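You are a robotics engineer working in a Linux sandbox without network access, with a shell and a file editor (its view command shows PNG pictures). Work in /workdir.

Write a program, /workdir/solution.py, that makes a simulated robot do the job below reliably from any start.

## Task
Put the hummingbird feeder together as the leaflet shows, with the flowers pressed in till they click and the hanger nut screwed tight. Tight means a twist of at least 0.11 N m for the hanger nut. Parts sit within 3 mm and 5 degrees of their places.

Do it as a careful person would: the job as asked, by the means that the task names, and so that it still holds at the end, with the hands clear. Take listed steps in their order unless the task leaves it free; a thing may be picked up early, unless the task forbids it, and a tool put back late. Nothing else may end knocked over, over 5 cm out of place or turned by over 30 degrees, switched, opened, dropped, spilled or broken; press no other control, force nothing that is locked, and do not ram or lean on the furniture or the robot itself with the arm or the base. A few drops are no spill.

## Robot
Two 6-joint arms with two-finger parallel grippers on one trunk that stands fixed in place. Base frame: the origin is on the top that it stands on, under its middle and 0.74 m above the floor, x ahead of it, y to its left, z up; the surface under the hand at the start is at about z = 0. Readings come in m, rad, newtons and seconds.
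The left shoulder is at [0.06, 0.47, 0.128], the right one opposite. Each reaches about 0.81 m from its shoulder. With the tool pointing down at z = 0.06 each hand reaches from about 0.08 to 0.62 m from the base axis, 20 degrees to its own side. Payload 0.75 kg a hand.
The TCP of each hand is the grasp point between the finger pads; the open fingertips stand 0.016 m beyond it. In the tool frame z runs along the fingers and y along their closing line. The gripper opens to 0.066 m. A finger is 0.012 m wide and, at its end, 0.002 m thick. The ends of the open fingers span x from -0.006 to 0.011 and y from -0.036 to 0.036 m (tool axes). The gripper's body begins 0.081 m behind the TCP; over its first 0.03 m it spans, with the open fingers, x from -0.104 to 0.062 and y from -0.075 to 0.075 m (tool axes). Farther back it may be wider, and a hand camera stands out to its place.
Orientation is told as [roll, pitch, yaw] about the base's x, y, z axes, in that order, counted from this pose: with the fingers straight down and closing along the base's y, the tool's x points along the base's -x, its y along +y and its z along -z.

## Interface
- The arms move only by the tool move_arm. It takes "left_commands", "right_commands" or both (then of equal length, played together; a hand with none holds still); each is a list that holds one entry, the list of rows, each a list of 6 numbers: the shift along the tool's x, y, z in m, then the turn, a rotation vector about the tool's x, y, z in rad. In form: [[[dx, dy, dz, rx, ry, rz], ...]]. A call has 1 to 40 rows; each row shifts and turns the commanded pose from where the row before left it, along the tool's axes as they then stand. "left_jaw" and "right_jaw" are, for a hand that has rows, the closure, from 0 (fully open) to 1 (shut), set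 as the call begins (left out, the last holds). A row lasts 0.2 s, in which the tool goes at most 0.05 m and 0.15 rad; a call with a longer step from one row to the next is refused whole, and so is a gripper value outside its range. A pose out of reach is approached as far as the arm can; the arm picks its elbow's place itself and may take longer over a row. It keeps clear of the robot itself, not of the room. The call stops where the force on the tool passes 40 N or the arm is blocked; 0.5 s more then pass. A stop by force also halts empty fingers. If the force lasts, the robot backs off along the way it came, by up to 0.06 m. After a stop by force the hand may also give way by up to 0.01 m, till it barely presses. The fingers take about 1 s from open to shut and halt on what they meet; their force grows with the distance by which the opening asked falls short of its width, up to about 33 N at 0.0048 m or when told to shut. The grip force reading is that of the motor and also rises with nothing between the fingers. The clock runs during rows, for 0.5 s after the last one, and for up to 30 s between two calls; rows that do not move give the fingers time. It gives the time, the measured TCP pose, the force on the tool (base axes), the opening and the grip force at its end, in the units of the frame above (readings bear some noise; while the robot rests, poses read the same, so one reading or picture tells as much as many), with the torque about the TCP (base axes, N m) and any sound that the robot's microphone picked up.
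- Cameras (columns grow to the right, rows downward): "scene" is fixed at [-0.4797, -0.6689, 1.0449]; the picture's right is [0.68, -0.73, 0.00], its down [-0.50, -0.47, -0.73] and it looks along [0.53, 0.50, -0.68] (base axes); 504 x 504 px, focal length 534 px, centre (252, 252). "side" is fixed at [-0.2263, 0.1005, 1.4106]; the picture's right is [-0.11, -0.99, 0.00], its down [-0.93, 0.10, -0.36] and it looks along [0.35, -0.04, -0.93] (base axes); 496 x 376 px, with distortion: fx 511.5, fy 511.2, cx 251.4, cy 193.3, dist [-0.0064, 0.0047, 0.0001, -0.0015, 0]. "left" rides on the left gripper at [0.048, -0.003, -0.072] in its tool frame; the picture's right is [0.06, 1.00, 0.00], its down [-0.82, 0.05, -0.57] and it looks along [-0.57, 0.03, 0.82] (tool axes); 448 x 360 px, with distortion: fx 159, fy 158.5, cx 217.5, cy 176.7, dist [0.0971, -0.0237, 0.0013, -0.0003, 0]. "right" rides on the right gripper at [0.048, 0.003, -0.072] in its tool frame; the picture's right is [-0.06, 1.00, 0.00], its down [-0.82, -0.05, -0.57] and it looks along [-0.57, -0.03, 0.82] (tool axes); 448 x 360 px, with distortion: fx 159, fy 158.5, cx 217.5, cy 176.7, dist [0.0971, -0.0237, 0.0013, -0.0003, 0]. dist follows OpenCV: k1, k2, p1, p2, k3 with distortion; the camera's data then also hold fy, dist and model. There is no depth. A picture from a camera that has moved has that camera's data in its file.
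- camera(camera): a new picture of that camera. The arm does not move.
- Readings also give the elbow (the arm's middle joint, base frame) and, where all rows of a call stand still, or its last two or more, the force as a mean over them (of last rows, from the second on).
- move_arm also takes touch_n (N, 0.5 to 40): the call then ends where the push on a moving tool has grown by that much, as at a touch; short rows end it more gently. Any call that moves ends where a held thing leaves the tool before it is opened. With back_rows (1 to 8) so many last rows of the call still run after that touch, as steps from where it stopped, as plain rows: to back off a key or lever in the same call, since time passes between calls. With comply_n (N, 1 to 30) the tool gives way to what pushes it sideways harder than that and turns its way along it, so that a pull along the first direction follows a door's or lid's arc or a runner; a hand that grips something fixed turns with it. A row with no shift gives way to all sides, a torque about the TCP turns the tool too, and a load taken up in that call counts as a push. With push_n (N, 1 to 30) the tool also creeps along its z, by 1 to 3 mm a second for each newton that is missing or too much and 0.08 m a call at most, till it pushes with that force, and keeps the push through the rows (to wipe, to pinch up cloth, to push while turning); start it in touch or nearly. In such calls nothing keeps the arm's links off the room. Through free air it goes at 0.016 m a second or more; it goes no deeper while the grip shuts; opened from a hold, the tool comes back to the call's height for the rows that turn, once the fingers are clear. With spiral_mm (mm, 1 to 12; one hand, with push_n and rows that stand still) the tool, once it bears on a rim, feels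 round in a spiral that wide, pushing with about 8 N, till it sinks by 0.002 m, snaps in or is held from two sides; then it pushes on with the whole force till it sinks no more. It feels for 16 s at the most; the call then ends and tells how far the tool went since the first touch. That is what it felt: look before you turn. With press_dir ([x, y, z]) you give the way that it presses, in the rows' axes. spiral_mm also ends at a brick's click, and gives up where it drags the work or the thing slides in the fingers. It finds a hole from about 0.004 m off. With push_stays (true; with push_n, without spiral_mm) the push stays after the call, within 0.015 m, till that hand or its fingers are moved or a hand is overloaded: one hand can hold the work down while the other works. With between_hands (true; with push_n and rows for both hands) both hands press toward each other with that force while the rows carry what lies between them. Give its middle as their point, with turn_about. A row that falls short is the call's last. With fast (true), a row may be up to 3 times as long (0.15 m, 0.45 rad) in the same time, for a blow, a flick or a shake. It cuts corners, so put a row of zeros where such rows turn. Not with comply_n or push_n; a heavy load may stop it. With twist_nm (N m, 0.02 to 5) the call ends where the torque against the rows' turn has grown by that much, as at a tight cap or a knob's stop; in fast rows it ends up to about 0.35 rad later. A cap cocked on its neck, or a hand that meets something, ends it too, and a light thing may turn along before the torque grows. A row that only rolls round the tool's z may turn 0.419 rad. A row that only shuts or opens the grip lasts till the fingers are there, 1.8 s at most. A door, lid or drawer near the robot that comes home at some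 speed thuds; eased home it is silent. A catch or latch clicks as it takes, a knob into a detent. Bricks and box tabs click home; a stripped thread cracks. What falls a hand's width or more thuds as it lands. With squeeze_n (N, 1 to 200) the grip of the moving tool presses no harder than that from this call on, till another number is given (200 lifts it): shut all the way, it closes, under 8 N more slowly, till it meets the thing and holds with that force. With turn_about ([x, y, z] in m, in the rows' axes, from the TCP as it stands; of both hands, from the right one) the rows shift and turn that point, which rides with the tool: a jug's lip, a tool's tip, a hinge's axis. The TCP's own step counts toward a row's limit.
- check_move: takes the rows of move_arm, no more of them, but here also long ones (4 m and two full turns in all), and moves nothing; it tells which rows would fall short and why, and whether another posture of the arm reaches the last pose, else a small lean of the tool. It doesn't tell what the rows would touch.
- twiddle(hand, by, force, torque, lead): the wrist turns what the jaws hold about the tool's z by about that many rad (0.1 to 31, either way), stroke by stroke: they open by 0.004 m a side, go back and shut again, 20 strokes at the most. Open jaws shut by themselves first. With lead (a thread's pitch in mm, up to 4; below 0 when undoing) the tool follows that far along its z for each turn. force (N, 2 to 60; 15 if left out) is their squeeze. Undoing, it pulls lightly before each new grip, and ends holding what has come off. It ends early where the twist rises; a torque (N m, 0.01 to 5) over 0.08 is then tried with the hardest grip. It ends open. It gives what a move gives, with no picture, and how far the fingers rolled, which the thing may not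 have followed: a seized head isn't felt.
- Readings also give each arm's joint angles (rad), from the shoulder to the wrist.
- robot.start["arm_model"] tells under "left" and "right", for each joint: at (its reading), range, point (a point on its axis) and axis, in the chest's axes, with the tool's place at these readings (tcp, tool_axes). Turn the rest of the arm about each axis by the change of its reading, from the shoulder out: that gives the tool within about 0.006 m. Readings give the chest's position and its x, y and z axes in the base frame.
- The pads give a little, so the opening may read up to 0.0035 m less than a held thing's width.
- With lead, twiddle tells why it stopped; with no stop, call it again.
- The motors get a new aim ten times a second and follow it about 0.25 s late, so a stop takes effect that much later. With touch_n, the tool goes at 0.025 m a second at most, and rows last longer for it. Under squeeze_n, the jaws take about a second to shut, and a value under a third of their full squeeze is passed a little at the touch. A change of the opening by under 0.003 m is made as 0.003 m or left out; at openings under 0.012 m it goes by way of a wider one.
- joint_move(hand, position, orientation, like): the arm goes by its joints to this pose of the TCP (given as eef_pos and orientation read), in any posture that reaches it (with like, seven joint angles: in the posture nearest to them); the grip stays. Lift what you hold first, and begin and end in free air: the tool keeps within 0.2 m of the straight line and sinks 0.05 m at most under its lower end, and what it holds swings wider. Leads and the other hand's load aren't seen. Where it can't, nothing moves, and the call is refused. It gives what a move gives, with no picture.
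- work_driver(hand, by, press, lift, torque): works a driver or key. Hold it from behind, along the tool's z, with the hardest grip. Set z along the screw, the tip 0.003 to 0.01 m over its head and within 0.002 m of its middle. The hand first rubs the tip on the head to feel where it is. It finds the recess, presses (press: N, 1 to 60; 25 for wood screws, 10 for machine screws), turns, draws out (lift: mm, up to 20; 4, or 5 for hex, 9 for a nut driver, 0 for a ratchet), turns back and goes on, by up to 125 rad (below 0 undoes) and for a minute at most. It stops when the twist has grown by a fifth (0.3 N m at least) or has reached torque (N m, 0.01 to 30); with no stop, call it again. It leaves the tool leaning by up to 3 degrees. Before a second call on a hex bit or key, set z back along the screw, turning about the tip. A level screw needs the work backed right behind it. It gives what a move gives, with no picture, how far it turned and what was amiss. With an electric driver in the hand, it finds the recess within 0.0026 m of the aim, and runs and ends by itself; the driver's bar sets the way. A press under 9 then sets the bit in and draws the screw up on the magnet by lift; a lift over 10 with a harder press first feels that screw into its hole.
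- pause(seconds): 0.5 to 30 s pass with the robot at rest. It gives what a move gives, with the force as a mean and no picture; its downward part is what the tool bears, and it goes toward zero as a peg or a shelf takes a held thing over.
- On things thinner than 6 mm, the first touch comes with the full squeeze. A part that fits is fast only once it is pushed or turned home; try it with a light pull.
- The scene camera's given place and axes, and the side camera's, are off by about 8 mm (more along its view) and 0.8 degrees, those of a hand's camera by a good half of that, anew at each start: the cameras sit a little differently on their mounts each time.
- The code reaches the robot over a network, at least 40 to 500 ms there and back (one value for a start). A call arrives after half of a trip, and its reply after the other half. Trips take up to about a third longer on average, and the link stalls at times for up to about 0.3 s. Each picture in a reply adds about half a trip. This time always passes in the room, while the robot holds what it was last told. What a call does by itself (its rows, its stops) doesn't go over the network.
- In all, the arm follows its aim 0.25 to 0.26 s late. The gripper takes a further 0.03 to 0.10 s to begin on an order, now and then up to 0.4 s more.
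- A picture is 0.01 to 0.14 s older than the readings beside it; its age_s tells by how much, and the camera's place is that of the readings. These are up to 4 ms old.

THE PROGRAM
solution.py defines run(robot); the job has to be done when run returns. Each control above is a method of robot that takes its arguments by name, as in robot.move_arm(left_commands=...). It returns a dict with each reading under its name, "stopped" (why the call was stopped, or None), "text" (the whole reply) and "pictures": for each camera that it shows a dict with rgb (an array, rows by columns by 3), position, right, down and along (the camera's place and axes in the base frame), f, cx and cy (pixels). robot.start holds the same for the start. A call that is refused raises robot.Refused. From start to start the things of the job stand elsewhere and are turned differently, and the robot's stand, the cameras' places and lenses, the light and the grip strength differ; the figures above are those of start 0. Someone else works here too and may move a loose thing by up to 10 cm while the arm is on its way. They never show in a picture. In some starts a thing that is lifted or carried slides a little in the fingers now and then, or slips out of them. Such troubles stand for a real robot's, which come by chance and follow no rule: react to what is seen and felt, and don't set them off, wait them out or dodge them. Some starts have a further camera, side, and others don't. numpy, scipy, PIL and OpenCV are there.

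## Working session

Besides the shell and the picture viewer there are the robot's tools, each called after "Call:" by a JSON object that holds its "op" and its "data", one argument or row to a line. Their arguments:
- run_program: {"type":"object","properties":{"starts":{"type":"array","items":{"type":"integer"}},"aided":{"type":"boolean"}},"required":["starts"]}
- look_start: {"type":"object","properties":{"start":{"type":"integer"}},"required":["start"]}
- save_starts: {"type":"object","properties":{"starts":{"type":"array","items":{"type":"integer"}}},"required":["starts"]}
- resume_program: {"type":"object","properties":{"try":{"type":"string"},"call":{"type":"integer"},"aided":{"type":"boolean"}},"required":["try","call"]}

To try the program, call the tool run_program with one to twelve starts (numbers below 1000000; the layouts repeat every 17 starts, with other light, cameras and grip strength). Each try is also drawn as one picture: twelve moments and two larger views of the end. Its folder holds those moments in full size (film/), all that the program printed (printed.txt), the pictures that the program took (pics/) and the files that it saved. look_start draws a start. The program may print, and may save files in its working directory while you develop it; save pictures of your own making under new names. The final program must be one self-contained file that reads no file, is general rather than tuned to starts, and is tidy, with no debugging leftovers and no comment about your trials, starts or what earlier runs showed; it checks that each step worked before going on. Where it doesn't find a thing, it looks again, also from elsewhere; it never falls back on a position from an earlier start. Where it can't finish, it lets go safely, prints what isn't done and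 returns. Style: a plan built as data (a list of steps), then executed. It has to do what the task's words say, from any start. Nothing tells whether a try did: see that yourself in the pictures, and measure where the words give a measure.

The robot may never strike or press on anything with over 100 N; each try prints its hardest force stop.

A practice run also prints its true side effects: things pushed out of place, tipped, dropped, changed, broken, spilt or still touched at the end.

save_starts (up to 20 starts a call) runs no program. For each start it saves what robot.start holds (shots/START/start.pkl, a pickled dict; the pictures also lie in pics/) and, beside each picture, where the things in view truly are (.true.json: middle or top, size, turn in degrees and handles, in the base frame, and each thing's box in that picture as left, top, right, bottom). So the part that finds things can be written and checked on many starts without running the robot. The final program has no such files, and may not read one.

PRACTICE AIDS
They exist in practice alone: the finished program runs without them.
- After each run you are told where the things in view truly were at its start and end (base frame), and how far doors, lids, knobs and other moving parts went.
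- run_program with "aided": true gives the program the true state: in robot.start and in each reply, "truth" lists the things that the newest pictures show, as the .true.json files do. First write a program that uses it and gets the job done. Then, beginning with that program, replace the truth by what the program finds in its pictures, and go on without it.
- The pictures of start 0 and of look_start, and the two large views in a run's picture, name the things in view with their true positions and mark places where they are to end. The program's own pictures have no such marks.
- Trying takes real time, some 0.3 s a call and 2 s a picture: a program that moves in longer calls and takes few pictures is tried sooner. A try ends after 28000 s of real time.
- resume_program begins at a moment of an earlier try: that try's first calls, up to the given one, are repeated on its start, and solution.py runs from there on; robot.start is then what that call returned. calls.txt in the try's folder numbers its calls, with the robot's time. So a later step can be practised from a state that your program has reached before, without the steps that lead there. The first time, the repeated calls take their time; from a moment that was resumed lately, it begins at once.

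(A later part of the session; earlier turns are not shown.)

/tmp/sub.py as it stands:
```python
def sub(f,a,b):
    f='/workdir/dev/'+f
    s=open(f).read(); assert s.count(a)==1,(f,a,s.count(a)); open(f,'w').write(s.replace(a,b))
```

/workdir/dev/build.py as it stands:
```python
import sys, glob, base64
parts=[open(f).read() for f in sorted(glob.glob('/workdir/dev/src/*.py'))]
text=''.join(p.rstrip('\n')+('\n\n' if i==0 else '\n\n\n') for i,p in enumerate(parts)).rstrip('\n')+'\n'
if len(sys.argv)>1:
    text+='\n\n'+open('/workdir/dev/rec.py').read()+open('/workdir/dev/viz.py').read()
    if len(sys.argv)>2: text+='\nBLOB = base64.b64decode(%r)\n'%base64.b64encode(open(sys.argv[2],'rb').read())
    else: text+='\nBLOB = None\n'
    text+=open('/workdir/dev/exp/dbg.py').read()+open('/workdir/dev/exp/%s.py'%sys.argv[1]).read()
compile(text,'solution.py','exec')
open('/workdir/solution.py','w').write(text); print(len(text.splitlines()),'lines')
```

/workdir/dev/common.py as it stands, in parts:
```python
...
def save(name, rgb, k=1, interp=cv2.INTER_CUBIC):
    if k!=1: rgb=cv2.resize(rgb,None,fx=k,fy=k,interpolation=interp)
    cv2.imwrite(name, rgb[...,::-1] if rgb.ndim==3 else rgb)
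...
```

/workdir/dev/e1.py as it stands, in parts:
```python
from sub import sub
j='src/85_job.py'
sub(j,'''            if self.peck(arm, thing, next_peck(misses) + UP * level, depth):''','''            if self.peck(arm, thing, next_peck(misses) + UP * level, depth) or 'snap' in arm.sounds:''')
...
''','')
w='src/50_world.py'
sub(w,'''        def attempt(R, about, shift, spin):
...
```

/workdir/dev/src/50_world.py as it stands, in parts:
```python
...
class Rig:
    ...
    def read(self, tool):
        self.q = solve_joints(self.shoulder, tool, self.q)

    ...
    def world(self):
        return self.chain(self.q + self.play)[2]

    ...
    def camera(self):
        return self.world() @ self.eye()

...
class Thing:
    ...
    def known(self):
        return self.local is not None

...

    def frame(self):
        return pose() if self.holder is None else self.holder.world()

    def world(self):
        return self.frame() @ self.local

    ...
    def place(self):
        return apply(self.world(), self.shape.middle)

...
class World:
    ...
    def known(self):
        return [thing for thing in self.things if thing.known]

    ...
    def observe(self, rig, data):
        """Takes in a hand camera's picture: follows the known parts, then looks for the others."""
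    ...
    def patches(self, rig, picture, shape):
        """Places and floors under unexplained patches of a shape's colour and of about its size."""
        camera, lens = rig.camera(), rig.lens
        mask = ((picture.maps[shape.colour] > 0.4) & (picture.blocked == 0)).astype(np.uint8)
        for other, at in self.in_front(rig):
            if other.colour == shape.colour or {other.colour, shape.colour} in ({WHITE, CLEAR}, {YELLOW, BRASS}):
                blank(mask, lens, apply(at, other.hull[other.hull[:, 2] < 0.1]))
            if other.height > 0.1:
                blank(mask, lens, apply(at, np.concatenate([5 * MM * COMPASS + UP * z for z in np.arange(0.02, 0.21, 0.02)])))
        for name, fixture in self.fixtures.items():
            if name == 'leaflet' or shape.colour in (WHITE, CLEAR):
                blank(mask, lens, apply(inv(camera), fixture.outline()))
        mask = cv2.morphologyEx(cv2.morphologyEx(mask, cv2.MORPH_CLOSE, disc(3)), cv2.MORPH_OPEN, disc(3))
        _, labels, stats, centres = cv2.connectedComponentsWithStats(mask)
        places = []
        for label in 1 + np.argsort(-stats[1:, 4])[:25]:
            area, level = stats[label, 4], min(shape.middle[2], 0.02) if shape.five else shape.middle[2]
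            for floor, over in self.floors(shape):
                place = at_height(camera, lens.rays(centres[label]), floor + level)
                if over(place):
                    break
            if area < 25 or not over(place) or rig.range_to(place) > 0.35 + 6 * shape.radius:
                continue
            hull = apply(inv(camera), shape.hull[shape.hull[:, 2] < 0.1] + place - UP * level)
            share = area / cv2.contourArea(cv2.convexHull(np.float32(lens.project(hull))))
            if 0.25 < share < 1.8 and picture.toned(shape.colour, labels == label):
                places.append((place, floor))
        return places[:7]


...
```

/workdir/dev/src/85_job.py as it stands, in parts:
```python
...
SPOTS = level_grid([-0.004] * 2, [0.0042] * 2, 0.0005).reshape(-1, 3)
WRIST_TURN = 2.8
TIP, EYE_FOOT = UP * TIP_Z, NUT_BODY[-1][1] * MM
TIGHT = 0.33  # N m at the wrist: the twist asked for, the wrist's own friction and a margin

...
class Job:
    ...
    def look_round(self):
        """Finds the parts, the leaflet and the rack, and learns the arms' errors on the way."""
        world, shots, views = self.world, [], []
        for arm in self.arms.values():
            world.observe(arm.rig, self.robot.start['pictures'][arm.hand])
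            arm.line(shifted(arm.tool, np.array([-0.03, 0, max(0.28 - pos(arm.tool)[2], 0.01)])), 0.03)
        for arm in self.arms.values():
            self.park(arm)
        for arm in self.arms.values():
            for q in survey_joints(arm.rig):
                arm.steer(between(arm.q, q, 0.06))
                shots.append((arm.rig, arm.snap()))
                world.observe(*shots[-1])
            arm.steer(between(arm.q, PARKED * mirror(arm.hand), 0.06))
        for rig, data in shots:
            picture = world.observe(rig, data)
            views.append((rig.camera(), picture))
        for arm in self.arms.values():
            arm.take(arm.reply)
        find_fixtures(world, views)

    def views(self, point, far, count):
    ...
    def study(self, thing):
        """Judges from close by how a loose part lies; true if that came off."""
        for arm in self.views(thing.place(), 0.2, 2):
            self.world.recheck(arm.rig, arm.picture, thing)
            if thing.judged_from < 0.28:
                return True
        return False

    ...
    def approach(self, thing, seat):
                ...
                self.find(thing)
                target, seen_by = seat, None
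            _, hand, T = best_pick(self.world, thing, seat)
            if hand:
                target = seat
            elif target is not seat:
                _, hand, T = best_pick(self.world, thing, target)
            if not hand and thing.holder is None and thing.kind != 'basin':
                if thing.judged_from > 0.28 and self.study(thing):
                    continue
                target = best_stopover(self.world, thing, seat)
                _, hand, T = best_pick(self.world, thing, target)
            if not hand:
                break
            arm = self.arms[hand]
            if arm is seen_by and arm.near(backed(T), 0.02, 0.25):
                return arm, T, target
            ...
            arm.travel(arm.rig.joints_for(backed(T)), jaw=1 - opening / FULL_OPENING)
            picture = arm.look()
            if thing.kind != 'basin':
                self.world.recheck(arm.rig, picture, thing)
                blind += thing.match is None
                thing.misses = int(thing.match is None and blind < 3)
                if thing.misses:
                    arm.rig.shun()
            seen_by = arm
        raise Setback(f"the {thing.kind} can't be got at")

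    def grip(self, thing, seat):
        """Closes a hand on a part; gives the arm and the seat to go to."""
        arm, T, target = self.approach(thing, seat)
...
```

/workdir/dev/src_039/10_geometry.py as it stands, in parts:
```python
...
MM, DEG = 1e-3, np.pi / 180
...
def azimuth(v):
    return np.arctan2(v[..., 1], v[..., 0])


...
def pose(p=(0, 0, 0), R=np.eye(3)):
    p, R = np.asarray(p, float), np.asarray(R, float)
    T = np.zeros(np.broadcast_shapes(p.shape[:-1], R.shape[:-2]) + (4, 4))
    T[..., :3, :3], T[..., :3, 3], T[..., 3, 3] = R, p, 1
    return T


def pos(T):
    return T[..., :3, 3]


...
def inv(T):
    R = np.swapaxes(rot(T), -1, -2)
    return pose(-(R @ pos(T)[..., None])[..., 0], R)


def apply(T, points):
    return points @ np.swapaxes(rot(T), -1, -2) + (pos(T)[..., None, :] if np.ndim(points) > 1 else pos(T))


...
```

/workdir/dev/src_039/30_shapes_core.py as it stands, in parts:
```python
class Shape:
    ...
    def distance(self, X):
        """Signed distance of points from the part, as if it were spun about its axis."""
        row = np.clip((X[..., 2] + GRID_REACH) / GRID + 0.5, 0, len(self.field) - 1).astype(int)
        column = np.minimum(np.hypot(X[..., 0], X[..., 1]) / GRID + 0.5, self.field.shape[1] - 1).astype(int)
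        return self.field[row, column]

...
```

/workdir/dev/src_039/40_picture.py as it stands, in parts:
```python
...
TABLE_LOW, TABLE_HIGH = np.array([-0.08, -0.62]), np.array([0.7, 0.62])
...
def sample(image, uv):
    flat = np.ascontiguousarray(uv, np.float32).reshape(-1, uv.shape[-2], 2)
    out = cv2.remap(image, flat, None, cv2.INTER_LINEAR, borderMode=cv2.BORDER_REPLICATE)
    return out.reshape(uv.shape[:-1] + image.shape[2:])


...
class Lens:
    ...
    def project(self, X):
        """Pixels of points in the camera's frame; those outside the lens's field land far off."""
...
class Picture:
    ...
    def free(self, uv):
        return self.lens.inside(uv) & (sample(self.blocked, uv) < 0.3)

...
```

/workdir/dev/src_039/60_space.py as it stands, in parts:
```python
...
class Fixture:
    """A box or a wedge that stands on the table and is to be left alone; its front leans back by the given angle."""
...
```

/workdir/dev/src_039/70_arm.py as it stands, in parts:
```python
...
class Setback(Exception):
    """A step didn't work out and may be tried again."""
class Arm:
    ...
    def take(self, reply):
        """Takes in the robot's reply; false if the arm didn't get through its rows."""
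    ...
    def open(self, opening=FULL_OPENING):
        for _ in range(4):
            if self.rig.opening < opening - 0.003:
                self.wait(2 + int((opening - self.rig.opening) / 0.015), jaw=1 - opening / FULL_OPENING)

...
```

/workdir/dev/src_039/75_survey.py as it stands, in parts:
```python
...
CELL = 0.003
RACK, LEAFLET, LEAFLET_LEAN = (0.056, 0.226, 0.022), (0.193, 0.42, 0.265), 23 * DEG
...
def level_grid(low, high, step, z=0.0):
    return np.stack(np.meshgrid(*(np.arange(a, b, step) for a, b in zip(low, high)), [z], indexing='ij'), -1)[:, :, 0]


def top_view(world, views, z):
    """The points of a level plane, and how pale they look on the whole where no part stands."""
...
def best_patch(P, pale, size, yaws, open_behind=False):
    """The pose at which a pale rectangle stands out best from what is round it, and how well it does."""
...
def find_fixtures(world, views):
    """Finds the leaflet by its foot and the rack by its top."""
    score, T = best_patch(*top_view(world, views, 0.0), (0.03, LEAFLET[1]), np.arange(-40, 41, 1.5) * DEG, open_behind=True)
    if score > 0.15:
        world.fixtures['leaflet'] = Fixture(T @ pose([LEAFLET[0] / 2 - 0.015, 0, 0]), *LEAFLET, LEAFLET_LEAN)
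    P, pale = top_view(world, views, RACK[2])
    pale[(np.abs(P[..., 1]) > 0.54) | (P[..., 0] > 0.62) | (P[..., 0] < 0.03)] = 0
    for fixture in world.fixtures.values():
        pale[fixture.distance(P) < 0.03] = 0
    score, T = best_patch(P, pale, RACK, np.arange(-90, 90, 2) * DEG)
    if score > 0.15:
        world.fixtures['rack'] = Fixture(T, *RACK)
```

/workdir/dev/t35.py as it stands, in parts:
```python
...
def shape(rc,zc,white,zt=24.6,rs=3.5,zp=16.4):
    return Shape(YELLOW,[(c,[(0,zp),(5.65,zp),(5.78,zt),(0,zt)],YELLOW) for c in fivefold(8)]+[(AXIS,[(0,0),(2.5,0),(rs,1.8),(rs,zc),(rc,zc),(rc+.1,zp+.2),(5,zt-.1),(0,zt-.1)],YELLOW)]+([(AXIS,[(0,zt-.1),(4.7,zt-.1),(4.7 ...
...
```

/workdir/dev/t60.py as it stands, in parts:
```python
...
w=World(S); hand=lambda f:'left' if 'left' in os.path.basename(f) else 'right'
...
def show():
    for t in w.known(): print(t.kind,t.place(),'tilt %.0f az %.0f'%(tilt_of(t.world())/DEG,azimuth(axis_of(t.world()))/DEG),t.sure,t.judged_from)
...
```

View /tmp/a.png

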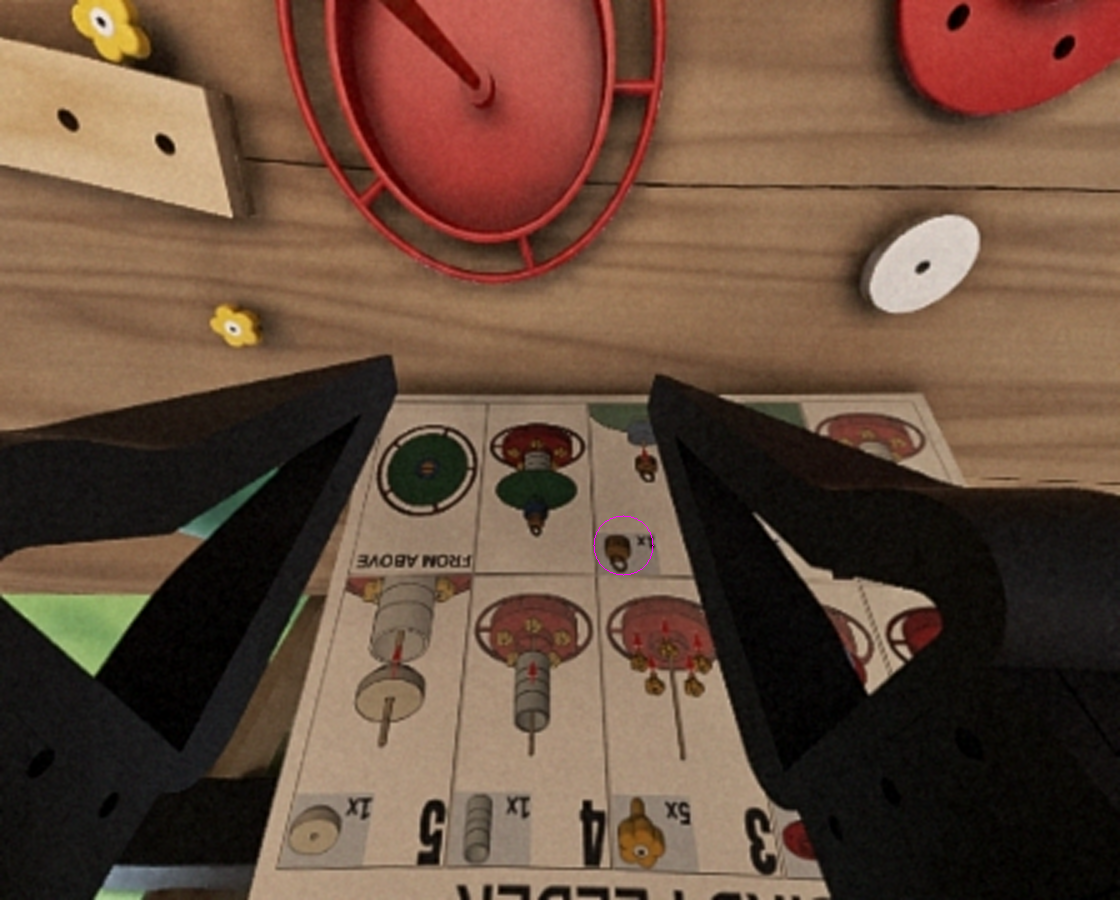

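```bash
cd /workdir/dev; python3 - <<'E'
from sub import sub
sub('src/85_job.py', """        world, shots, views = self.world, [], []
""", """        world, shots = self.world, []
""")
sub('src/85_job.py', """        for rig, data in shots:
            picture = world.observe(rig, data)
            views.append((rig.camera(), picture))
        for arm in self.arms.values():
            arm.take(arm.reply)
        find_fixtures(world, views)
""", """        review(world, shots)
        if forget_drawings(world):
            review(world, shots)
        for arm in self.arms.values():
            arm.take(arm.reply)
""")
sub('src/85_job.py', """            seen_by = arm
        raise Setback(f"the {thing.kind} can't be got at")
""", """            seen_by = arm
        if thing.holder is None and thing.kind != 'basin' and thing.judged_from > CLOSE:
            thing.forget()
        raise Setback(f"the {thing.kind} can't be got at")
""")
sub('src/85_job.py', "if thing.judged_from < 0.28:", "if thing.judged_from < CLOSE:")
sub('src/85_job.py', "if thing.judged_from > 0.28 and self.study", "if thing.judged_from > CLOSE and self.study")
sub('src/85_job.py', "WRIST_TURN = 2.8\n", "WRIST_TURN = 2.8\nCLOSE = 0.28  # the range from which a camera can judge how a part lies\n")
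sub('src/50_world.py', """    def frame(self):
        return pose() if self.holder is None""", """    def forget(self):
        self.local, self.judged_from = None, np.inf

    def frame(self):
        return pose() if self.holder is None""")
sub('src/50_world.py', """            share = area / cv2.contourArea(cv2.convexHull(np.float32(lens.project(hull))))
            if 0.25 < share < 1.8 and""", """            expected = cv2.contourArea(cv2.convexHull(np.float32(lens.project(hull))))
            if 0.25 * expected < area < 1.8 * expected and""")
s=open('src/75_survey.py').read().rstrip('\n')+'''


def review(world, shots):
    """Goes through the pictures again with the arms' errors as they are now known, and finds the fixtures in them."""
    views = []
    for rig, data in shots:
        picture = world.observe(rig, data)
        views.append((rig.camera(), picture))
    find_fixtures(world, views)


def forget_drawings(world):
    """Forgets parts that seem to lie under the leaflet, since they are only drawn on it; true if there were any."""
    leaflet = world.fixtures.get('leaflet')
    drawings = [thing for thing in world.known() if leaflet and leaflet.distance(thing.place()) < 0.03]
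    for thing in drawings:
        thing.forget()
    return bool(drawings)
'''
open('src/75_survey.py','w').write(s)
E
python3 build.py; cat >> t60.py <<'E'
if forget_drawings(w):
    print('--- after forgetting')
    views=[]
    for rig,d,q in shots:
        rig.q=q; p=w.observe(rig,d); views.append((rig.camera(),p))
    find_fixtures(w,views); show()
    for k,f in w.fixtures.items(): print(k,pos(f.T),azimuth(f.T[:3,0])/DEG)
E
python3 t60.py 040_start89 89; cat exp/dbg.py | cut -c1-220
```

```text
2367 lines
basin [0.2941 0.1262 0.045 ] tilt 0 az -159 True 0.29011807719121085
cover [0.2046 0.2881 0.0134] tilt 0 az -10 True 0.367195734115486
shade [ 0.5596 -0.2383  0.0199] tilt 0 az -89 True 0.4841873943575948
stopper [0.3444 0.2966 0.0085] tilt 0 az -90 True 0.3741754727964173
moat [ 0.4386 -0.4514  0.011 ] tilt 0 az -29 True 0.3302984956746881
tube [0.2251 0.456  0.0426] tilt 0 az -76 True 0.2905143279809387
nut [0.6129 0.1602 0.014 ] tilt 90 az 112 True 0.4338734758627617
flower [ 0.2586 -0.1382  0.0123] tilt 0 az -158 True 0.3534558634040893
flower [ 0.3998 -0.1374  0.0124] tilt 1 az -138 True 0.366875737392788
flower [ 0.1367 -0.0521  0.0123] tilt 0 az -122 True 0.3957959592944739
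flower [ 0.112  -0.2853  0.0123] tilt 0 az -18 True 0.39411814902975756
flower [ 0.1982 -0.4525  0.0123] tilt 0 az 68 True 0.35163538140191075
leaflet [0.5415 0.1508 0.    ] 2.0
rack [ 0.289 -0.221  0.   ] -8.0
--- after forgetting
basin [0.2939 0.1266 0.045 ] tilt 0 az -169 True 0.28998582613330276
cover [0.2041 0.2884 0.0134] tilt 0 az -11 True 0.367195734115486
shade [ 0.56   -0.2376  0.0199] tilt 0 az -84 True 0.4841873943575948
stopper [0.3439 0.297  0.0085] tilt 0 az -108 True 0.3741754727964173
moat [ 0.4393 -0.4508  0.011 ] tilt 0 az -161 True 0.3302984956746881
tube [0.2245 0.4563 0.0426] tilt 0 az -77 True 0.2905143279809387
nut [ 0.3061 -0.379   0.0142] tilt 90 az -37 True 0.41733642886672756
flower [ 0.2588 -0.1379  0.0123] tilt 1 az -161 True 0.3534558634040893
flower [ 0.4    -0.1368  0.0124] tilt 2 az -138 True 0.366875737392788
flower [ 0.1367 -0.0519  0.0124] tilt 0 az -118 True 0.3957959592944739
flower [ 0.1123 -0.2852  0.0123] tilt 0 az -20 True 0.39411814902975756
flower [ 0.1988 -0.4524  0.0123] tilt 0 az 71 True 0.35163538140191075
leaflet [0.5413 0.15   0.    ] 3.5000000000000004
rack [0.157 0.463 0.   ] 28.0
def mm(v): return np.round(np.asarray(v) * 1e3, 1)
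DETAIL = None
def note(*a):
    global DETAIL
    if DETAIL is None: DETAIL = open('detail.txt', 'w') if type(ROBOT.robot).__name__ != 'Replay' else __import__('sys').stdout
    DETAIL.write('#%d ' % ROBOT.n + ' '.join(str(x) for x in a) + '\n'); DETAIL.flush()
def tell(t):
    T = t.local
    if T is None: return t.kind + ' unknown'
    return '%s@%s p%s tilt %.1f az %.0f spin %.1f sup %s' % (t.kind, getattr(t.holder, 'kind', getattr(t.holder, 'hand', 'table')), mm(pos(T)), tilt_of(t.world()) / DEG, azimuth(axis_of(t.world())) / DEG,
        wrap(azimuth(T[:3, 0]), FIFTH) / DEG, t.match and '%.2f/%.2f' % (t.match.support, t.match.view))
def true_of(t):
    c = [o for o in ROBOT.truth or [] if NAME.get(o['name']) == t.kind]
    if not c or not t.known: return ''
    p = apply(t.world(), UP * t.shape.height / 2); o = min(c, key=lambda o: np.linalg.norm(p - o['centre']))
    return 'TRUE %s foot %s tilt %s' % (mm(o['centre']).astype(int).tolist(), o['foot_top_z'][0], o['tilt'])
def wrap_method(cls, name, after):
    f = getattr(cls, name)
    def g(s, *a, **k):
        r = f(s, *a, **k); after(s, r, *a, **k); return r
    setattr(cls, name, g)
def after_look(a, pic):
    R = a.robot
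    if R.file: cv2.imwrite('v%04d_%s.jpg' % (R.n, a.hand), draw(a.world, a.rig, pic)[..., ::-1])
    note('look', a.hand, 'w%.1f' % (a.rig.opening * 1e3), ' '.join('%s%.2f' % (t.kind[:2], t.match.support) for t in a.world.things if t.match), 'MISS', ','.join(t.kind[:2] + '?' * (not t.known) for t in a.world.things i
wrap_method(Arm, 'look', after_look)
wrap_method(Job, 'approach', lambda j, r, t, seat: note('APPROACH', tell(t), true_of(t), r[0].hand, 'pitch %.0f' % (np.arctan2(r[1][2, 0], -r[1][2, 2]) / DEG), 'final', getattr(r[2], 'final', r[2]), 'q', r[0].q.round(2))
wrap_method(Job, 'leave', lambda j, r, arm, t, *a: note('LEFT', tell(t), true_of(t)))
wrap_method(Job, 'put_down', lambda j, r, arm, t, *a: note('PUT', tell(t), true_of(t)))
wrap_method(Job, 'look_round', lambda j, r: note('SURVEY', compare(j.world, ROBOT.start.get('truth') or []), [t.kind for t in j.world.things if not t.sure], {k: mm(pos(f.T)) for k, f in j.world.fixtures.items()}))
PLAN[0].do = Job.look_round
wrap_method(Job, 'peck', lambda j, r, arm, t, offset, depth: note('  PECK', t.kind, 'aim', mm(offset), 'got', mm(j.over_seat(t) if r is None else r), r is None, 'F', arm.reading('force')))
wrap_method(Job, 'move_feeder', lambda j, r, shift: note('MOVED FEEDER', mm(shift.by), '%.0f' % (shift.spin / DEG), tell(j.world['basin']), true_of(j.world['basin'])))
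wrap_method(Job, 'study', lambda j, r, t: note('STUDY', r, tell(t), true_of(t)))
wrap_method(Arm, 'press', lambda a, r, force, point, about=None: note('  press %s' % force, r, mm(apply(a.tool, point)), 'F', a.reading('force')))
_stroke, _roll, ROLLS = Job.stroke, Arm.roll, []
def yaw_of(name): return next((o['yaw'] for o in ROBOT.truth or [] if name in o['name']), np.nan)
class Angle:
    prev, tot = None, 0
    def __call__(s):
        r = yaw_of('nut') - yaw_of('basin')
        if r == r:
            if s.prev is not None: s.tot -= (r - s.prev + 180) % 360 - 180
            s.prev = r
        return int(s.tot)
ANGLE = Angle()
def roll(a, angle):
    v = _roll(a, angle); ROLLS.append('%d:%d/%d(%.0f,%.1f,%.1f)' % (ANGLE(), 1e3 * v, 1e4 * (a.aim[5] - a.q[5]), a.reading('force')[2], 1e3 * pos(a.tool)[2], 1e3 * a.rig.opening)); return v
Arm.roll = roll
def stroke(J, arm, nut):
    try: return _stroke(J, arm, nut)
    finally: note('STROKE', ' '.join(ROLLS), tell(nut), true_of(nut), yaw_of('basin')); ROLLS.clear()
Job.stroke = stroke
_attempt = attempt
def attempt(action, *arguments):
    def act(*a):
        try: action(*a)
        except Setback as e: note('SETBACK', e, [f.name for f in traceback.extract_tb(e.__traceback__)][1:]); print('#%d' % ROBOT.n, end=' '); raise
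    return _attempt(act, *arguments)
_carry_out = carry_out
def carry_out(job, step):
    t0, c0 = time.time(), time.process_time(); r = _carry_out(job, step)
    note('STEP', step.name, r, 't', ROBOT.last.get('time'), 'real %.0f cpu %.0f' % (time.time() - t0, time.process_time() - c0))
    if ROBOT.file: open('cp_%02d.bin' % PLAN.index(step), 'wb').write(freeze(job))
    global JOB; JOB = job
    return r
_run = run
def run(robot):
    global ROBOT
    ROBOT = Recorder(robot); _run(ROBOT); after_run()
def after_run(): pass
def resumed(robot):
    global ROBOT
    ROBOT = robot = Recorder(robot); J = thaw(BLOB, robot)
    return robot, J, J.world
```

```bash
cd /workdir/dev; cat src/40_picture.py | sed -n 36,148p; cat >> t60.py <<'E'
P,pale=top_view(w,views,RACK[2])
P0,pale0=top_view(w,views,0.0)
def colour(z):
    P=level_grid(TABLE_LOW,TABLE_HIGH,CELL,z); tot=np.zeros(P.shape); ws=np.zeros(P.shape[:2])
    for (cam,p),(rig,d,q) in zip(views,shots):
        C=apply(inv(cam),P); uv=p.lens.project(C); wt=p.free(uv)/(C*C).sum(-1)
        tot+=wt[...,None]*sample(np.float32(d['rgb']),uv); ws+=wt
    return tot/(ws[...,None]+1e-9)
im=np.concatenate([np.dstack([pale*255]*3)[::-1,::-1],colour(RACK[2])[::-1,::-1]],0)
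Image.fromarray(np.uint8(im.clip(0,255))).resize((im.shape[1]*2,im.shape[0]*2)).save('/tmp/a.png')
pale[(np.abs(P[..., 1]) > 0.54) | (P[..., 0] > 0.62) | (P[..., 0] < 0.03)] = 0
pale[w.fixtures['leaflet'].distance(P)<0.03]=0
for k in range(3):
    s,T=best_patch(P,pale,RACK,np.arange(-90,90,2)*DEG); print(s,pos(T),azimuth(T[:3,0])/DEG)
    pale[Fixture(T,*RACK).distance(P)<0.03]=0
E
python3 t60.py 040_start89 89 | tail -3
```

```text
    def __init__(self, data):
        self.size = np.array(data['rgb'].shape[1::-1])
        self.focal = np.array([data['f'], data.get('fy', data['f'])], float)
        self.centre = np.array([data['cx'], data['cy']], float)
        self.dist = np.array(data.get('dist', np.zeros(5)), float)
        self.grid = self.rays(np.dstack(np.meshgrid(*(np.arange(0, n, 4) for n in self.size))))
        self.tints = []

    def project(self, X):
        """Pixels of points in the camera's frame; those outside the lens's field land far off."""
        x, y = (np.clip(X[..., k] / np.maximum(X[..., 2], 1e-6), -9, 9) for k in (0, 1))
        r2 = np.minimum(x * x + y * y, 3.6)
        k1, k2, p1, p2, k3 = self.dist
        gain = 1 + r2 * (k1 + r2 * (k2 + r2 * k3))
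        bent = np.stack([x * gain + 2 * p1 * x * y + p2 * (r2 + 2 * x * x), y * gain + p1 * (r2 + 2 * y * y) + 2 * p2 * x * y], -1)
        return bent * self.focal + self.centre

    def slopes(self, X):
        """How the pixels move with the points."""
        return np.stack([self.project(X + step) - self.project(X - step) for step in np.eye(3) * 1e-5], -1) / 2e-5

    def rays(self, uv):
        uv = np.asarray(uv, float)
        flat = np.concatenate([(uv - self.centre) / self.focal, np.ones(uv.shape[:-1] + (1,))], -1)
        for _ in range(10):
            flat[..., :2] += 0.85 * (uv - self.project(flat)) / self.focal
        return unit(flat)

    def inside(self, uv, margin=3):
        return ((uv >= margin) & (uv <= self.size - 1 - margin)).all(-1)


class Picture:
    """A picture with a map for each part colour, judged against the table's, and a map of what the robot hides."""

    def __init__(self, rgb, lens, camera):
        self.rgb, self.lens = rgb.astype(np.float32), lens
        soft = cv2.GaussianBlur(self.rgb, (0, 0), 0.6)
        wood = self.wood(soft, camera)
        r, g, b = np.moveaxis(np.log(soft * (np.mean(wood) / wood) + 0.07 * np.mean(wood)), -1, 0).astype(np.float32)
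        warm, gold = r - g, g - b
        self.light = np.log(soft.mean(-1) / np.mean(wood) + 0.02).astype(np.float32)
        self.pale, self.rust = -gold - warm, warm - 0.25 * self.light
        lit = ramp(self.light, -2.2, -1.5)
        self.maps = {
            RED: ramp(warm, 0.12, 0.5) * ramp(warm - gold, 0.1, 0.5) * lit,
            YELLOW: ramp(gold, 0.12, 0.5) * ramp(gold - warm, 0.05, 0.4) * lit,
            BRASS: ramp(gold, 0.08, 0.38) * ramp(gold + 0.5 * warm, 0.05, 0.3) * ramp(gold - 0.3 * warm, 0.0, 0.15) * lit,
            GREEN: ramp(-warm, 0.2, 0.45) * ramp(gold - 0.6 * warm, -0.02, 0.18) * lit,
            BLUE: ramp(-warm, 0.2, 0.45) * ramp(-gold, 0.35, 0.65),
            WHITE: ramp(self.pale, 0.15, 0.4) * ramp(self.light, -0.35, 0.1) * ramp(warm, -0.6, -0.45),
            CLEAR: ramp(self.pale, 0.05, 0.35) * ramp(self.light, -0.45, -0.05) * ramp(warm, -0.6, -0.45),
            MIRROR: np.ones_like(warm),
        }
        self.blocked = self.robot_mask()

    def wood(self, soft, camera):
        pixels = soft[::4, ::4][on_table(at_height(camera, self.lens.grid, 0.0))]
        pixels = pixels[(pixels.max(1) > 70) & (pixels.max(1) < 250)]
        tint = -np.diff(np.log(pixels + 1), axis=1)
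        usual = np.median(self.lens.tints, 0) if self.lens.tints else np.array([0.22, 0.33])
        for window in (0.12, 0.08) if self.lens.tints else (0.3, 0.15, 0.08):
            alike = (np.abs(tint - usual) < window).all(1)
            if alike.sum() < 300:
                return 130 * np.exp([usual[0], 0, -usual[1]])
            usual = np.median(tint[alike], 0)
        self.lens.tints.append(usual)
        return np.median(pixels[alike, 1]) * np.exp([usual[0], 0, -usual[1]])

    def robot_mask(self):
        """The robot is what is dark, without colour and reaches in from the picture's border."""
        r, g, b = np.moveaxis(cv2.GaussianBlur(self.rgb, (0, 0), 1.0), -1, 0)
        dark = (np.maximum.reduce([r, g, b]) < 64) & (b < 1.6 * r + 7) & (g < 1.35 * r + 7) & (r < 1.6 * g + 7) & (g < 2 * b + 7)
        labels = cv2.connectedComponents(cv2.morphologyEx(dark.astype(np.uint8), cv2.MORPH_OPEN, disc(5)))[1]
        rim = np.r_[labels[0], labels[-1], labels[:, 0], labels[:, -1]]
        return cv2.dilate(np.isin(labels, rim[rim > 0]).astype(np.uint8), disc(7)).astype(np.float32)

    def toned(self, colour, where):
        """Whether a patch as a whole has the colour's tone: yellow or brass, clear plastic or pale wood."""
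        rust, pale, light = (np.median(values[where]) for values in (self.rust, self.pale, self.light))
        return {YELLOW: rust < 0.1, BRASS: rust > 0.07, CLEAR: pale > 0.25, WHITE: pale > 0.27 and light > 0.25}.get(colour, True)

    def free(self, uv):
        return self.lens.inside(uv) & (sample(self.blocked, uv) < 0.3)

    def find_edges(self, uv, normal, kind, hue, reach):
        """How far along each normal the picture's edge lies, and how clear it is (0 where none is found)."""
        steps = np.arange(-2 * reach - 6, 2 * reach + 6.5) / 2
        line = uv[:, None] + normal[:, None] * steps[:, None]
        side = normal[:, None, ::-1] * [0.8, -0.8]
        colour = (sample(self.rgb, line) + sample(self.rgb, line + side) + sample(self.rgb, line - side)) / 3
        slope = colour[:, 2:] - colour[:, :-2]
        strength = np.linalg.norm(slope, axis=-1)[:, 3:-3]
        contrast = strength / (np.linalg.norm(colour[:, 4:-4], axis=-1) + 40)
        inner, outer = np.zeros((2,) + strength.shape)
        for h in np.unique(hue):
            score = sample(self.maps[h], line[hue == h])
            inner[hue == h] = np.maximum.reduce([score[:, :-8], score[:, 1:-7], score[:, 2:-6]])
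            outer[hue == h] = np.minimum(score[:, 7:-1], score[:, 8:])
        gate = np.select([((kind == OUTLINE) & (hue != MIRROR))[:, None], kind[:, None] == HOLE],
                         [ramp(inner - outer, 0.1, 0.6), (slope.sum(-1)[:, 3:-3] > 0) * ramp(outer, 0.05, 0.4)],
                         ramp(inner, 0.15, 0.5))
        steps = steps[5:-5]
        peak = (strength[:, 1:-1] >= strength[:, :-2]) & (strength[:, 1:-1] > strength[:, 2:])
        merit = (gate * ramp(contrast, 0.015, 0.14) * (1 + contrast))[:, 1:-1] * peak
        best = np.argmax(merit * np.exp(-0.5 * (steps / (0.6 * reach + 0.5)) ** 2), 1)
        rows = np.arange(len(uv))
        before, at, after = (strength[rows, best + k] for k in range(3))
        offset = steps[best] + np.clip(0.25 * (before - after) / np.minimum(before - 2 * at + after, -1e-6), -0.25, 0.25)
        return offset, np.minimum(merit[rows, best], 1) * self.free(uv + normal * offset[:, None])


0.68551725 [ 0.289 -0.221  0.   ] -8.0
0.30899957 [0.157 0.463 0.   ] 28.0
0.22805984 [ 0.142 -0.431  0.   ] 12.0
```

View /tmp/a.png

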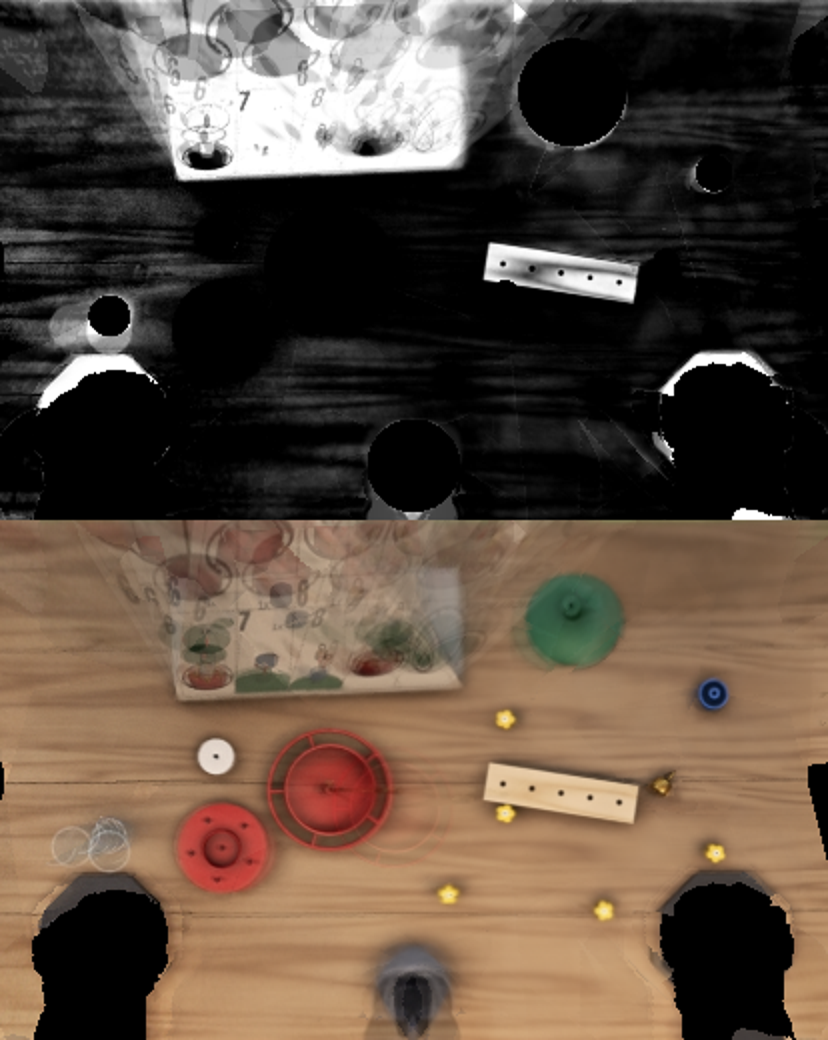

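```bash
cd /workdir/dev; python3 - <<'E'
from sub import sub
sub('src/75_survey.py', '''    """Finds the leaflet by its foot and the rack by its top."""
''', '''    """Finds the leaflet by its foot and the rack by its top."""
    world.fixtures.clear()
''')
E
python3 build.py; python3 t60.py 040_start89 89 | tail -12; python3 build.py full
```

```text
2368 lines
tube [0.2245 0.4563 0.0426] tilt 0 az -77 True 0.2905143279809387
nut [ 0.3061 -0.379   0.0142] tilt 90 az -37 True 0.41733642886672756
flower [ 0.2588 -0.1379  0.0123] tilt 1 az -161 True 0.3534558634040893
flower [ 0.4    -0.1368  0.0124] tilt 2 az -138 True 0.366875737392788
flower [ 0.1367 -0.0519  0.0124] tilt 0 az -118 True 0.3957959592944739
flower [ 0.1123 -0.2852  0.0123] tilt 0 az -20 True 0.39411814902975756
flower [ 0.1988 -0.4524  0.0123] tilt 0 az 71 True 0.35163538140191075
leaflet [0.5413 0.15   0.    ] 3.5000000000000004
rack [ 0.289 -0.221  0.   ] -8.0
0.68551725 [ 0.289 -0.221  0.   ] -8.0
0.30899957 [0.157 0.463 0.   ] 28.0
0.22805984 [ 0.142 -0.431  0.   ] 12.0
2510 lines
```

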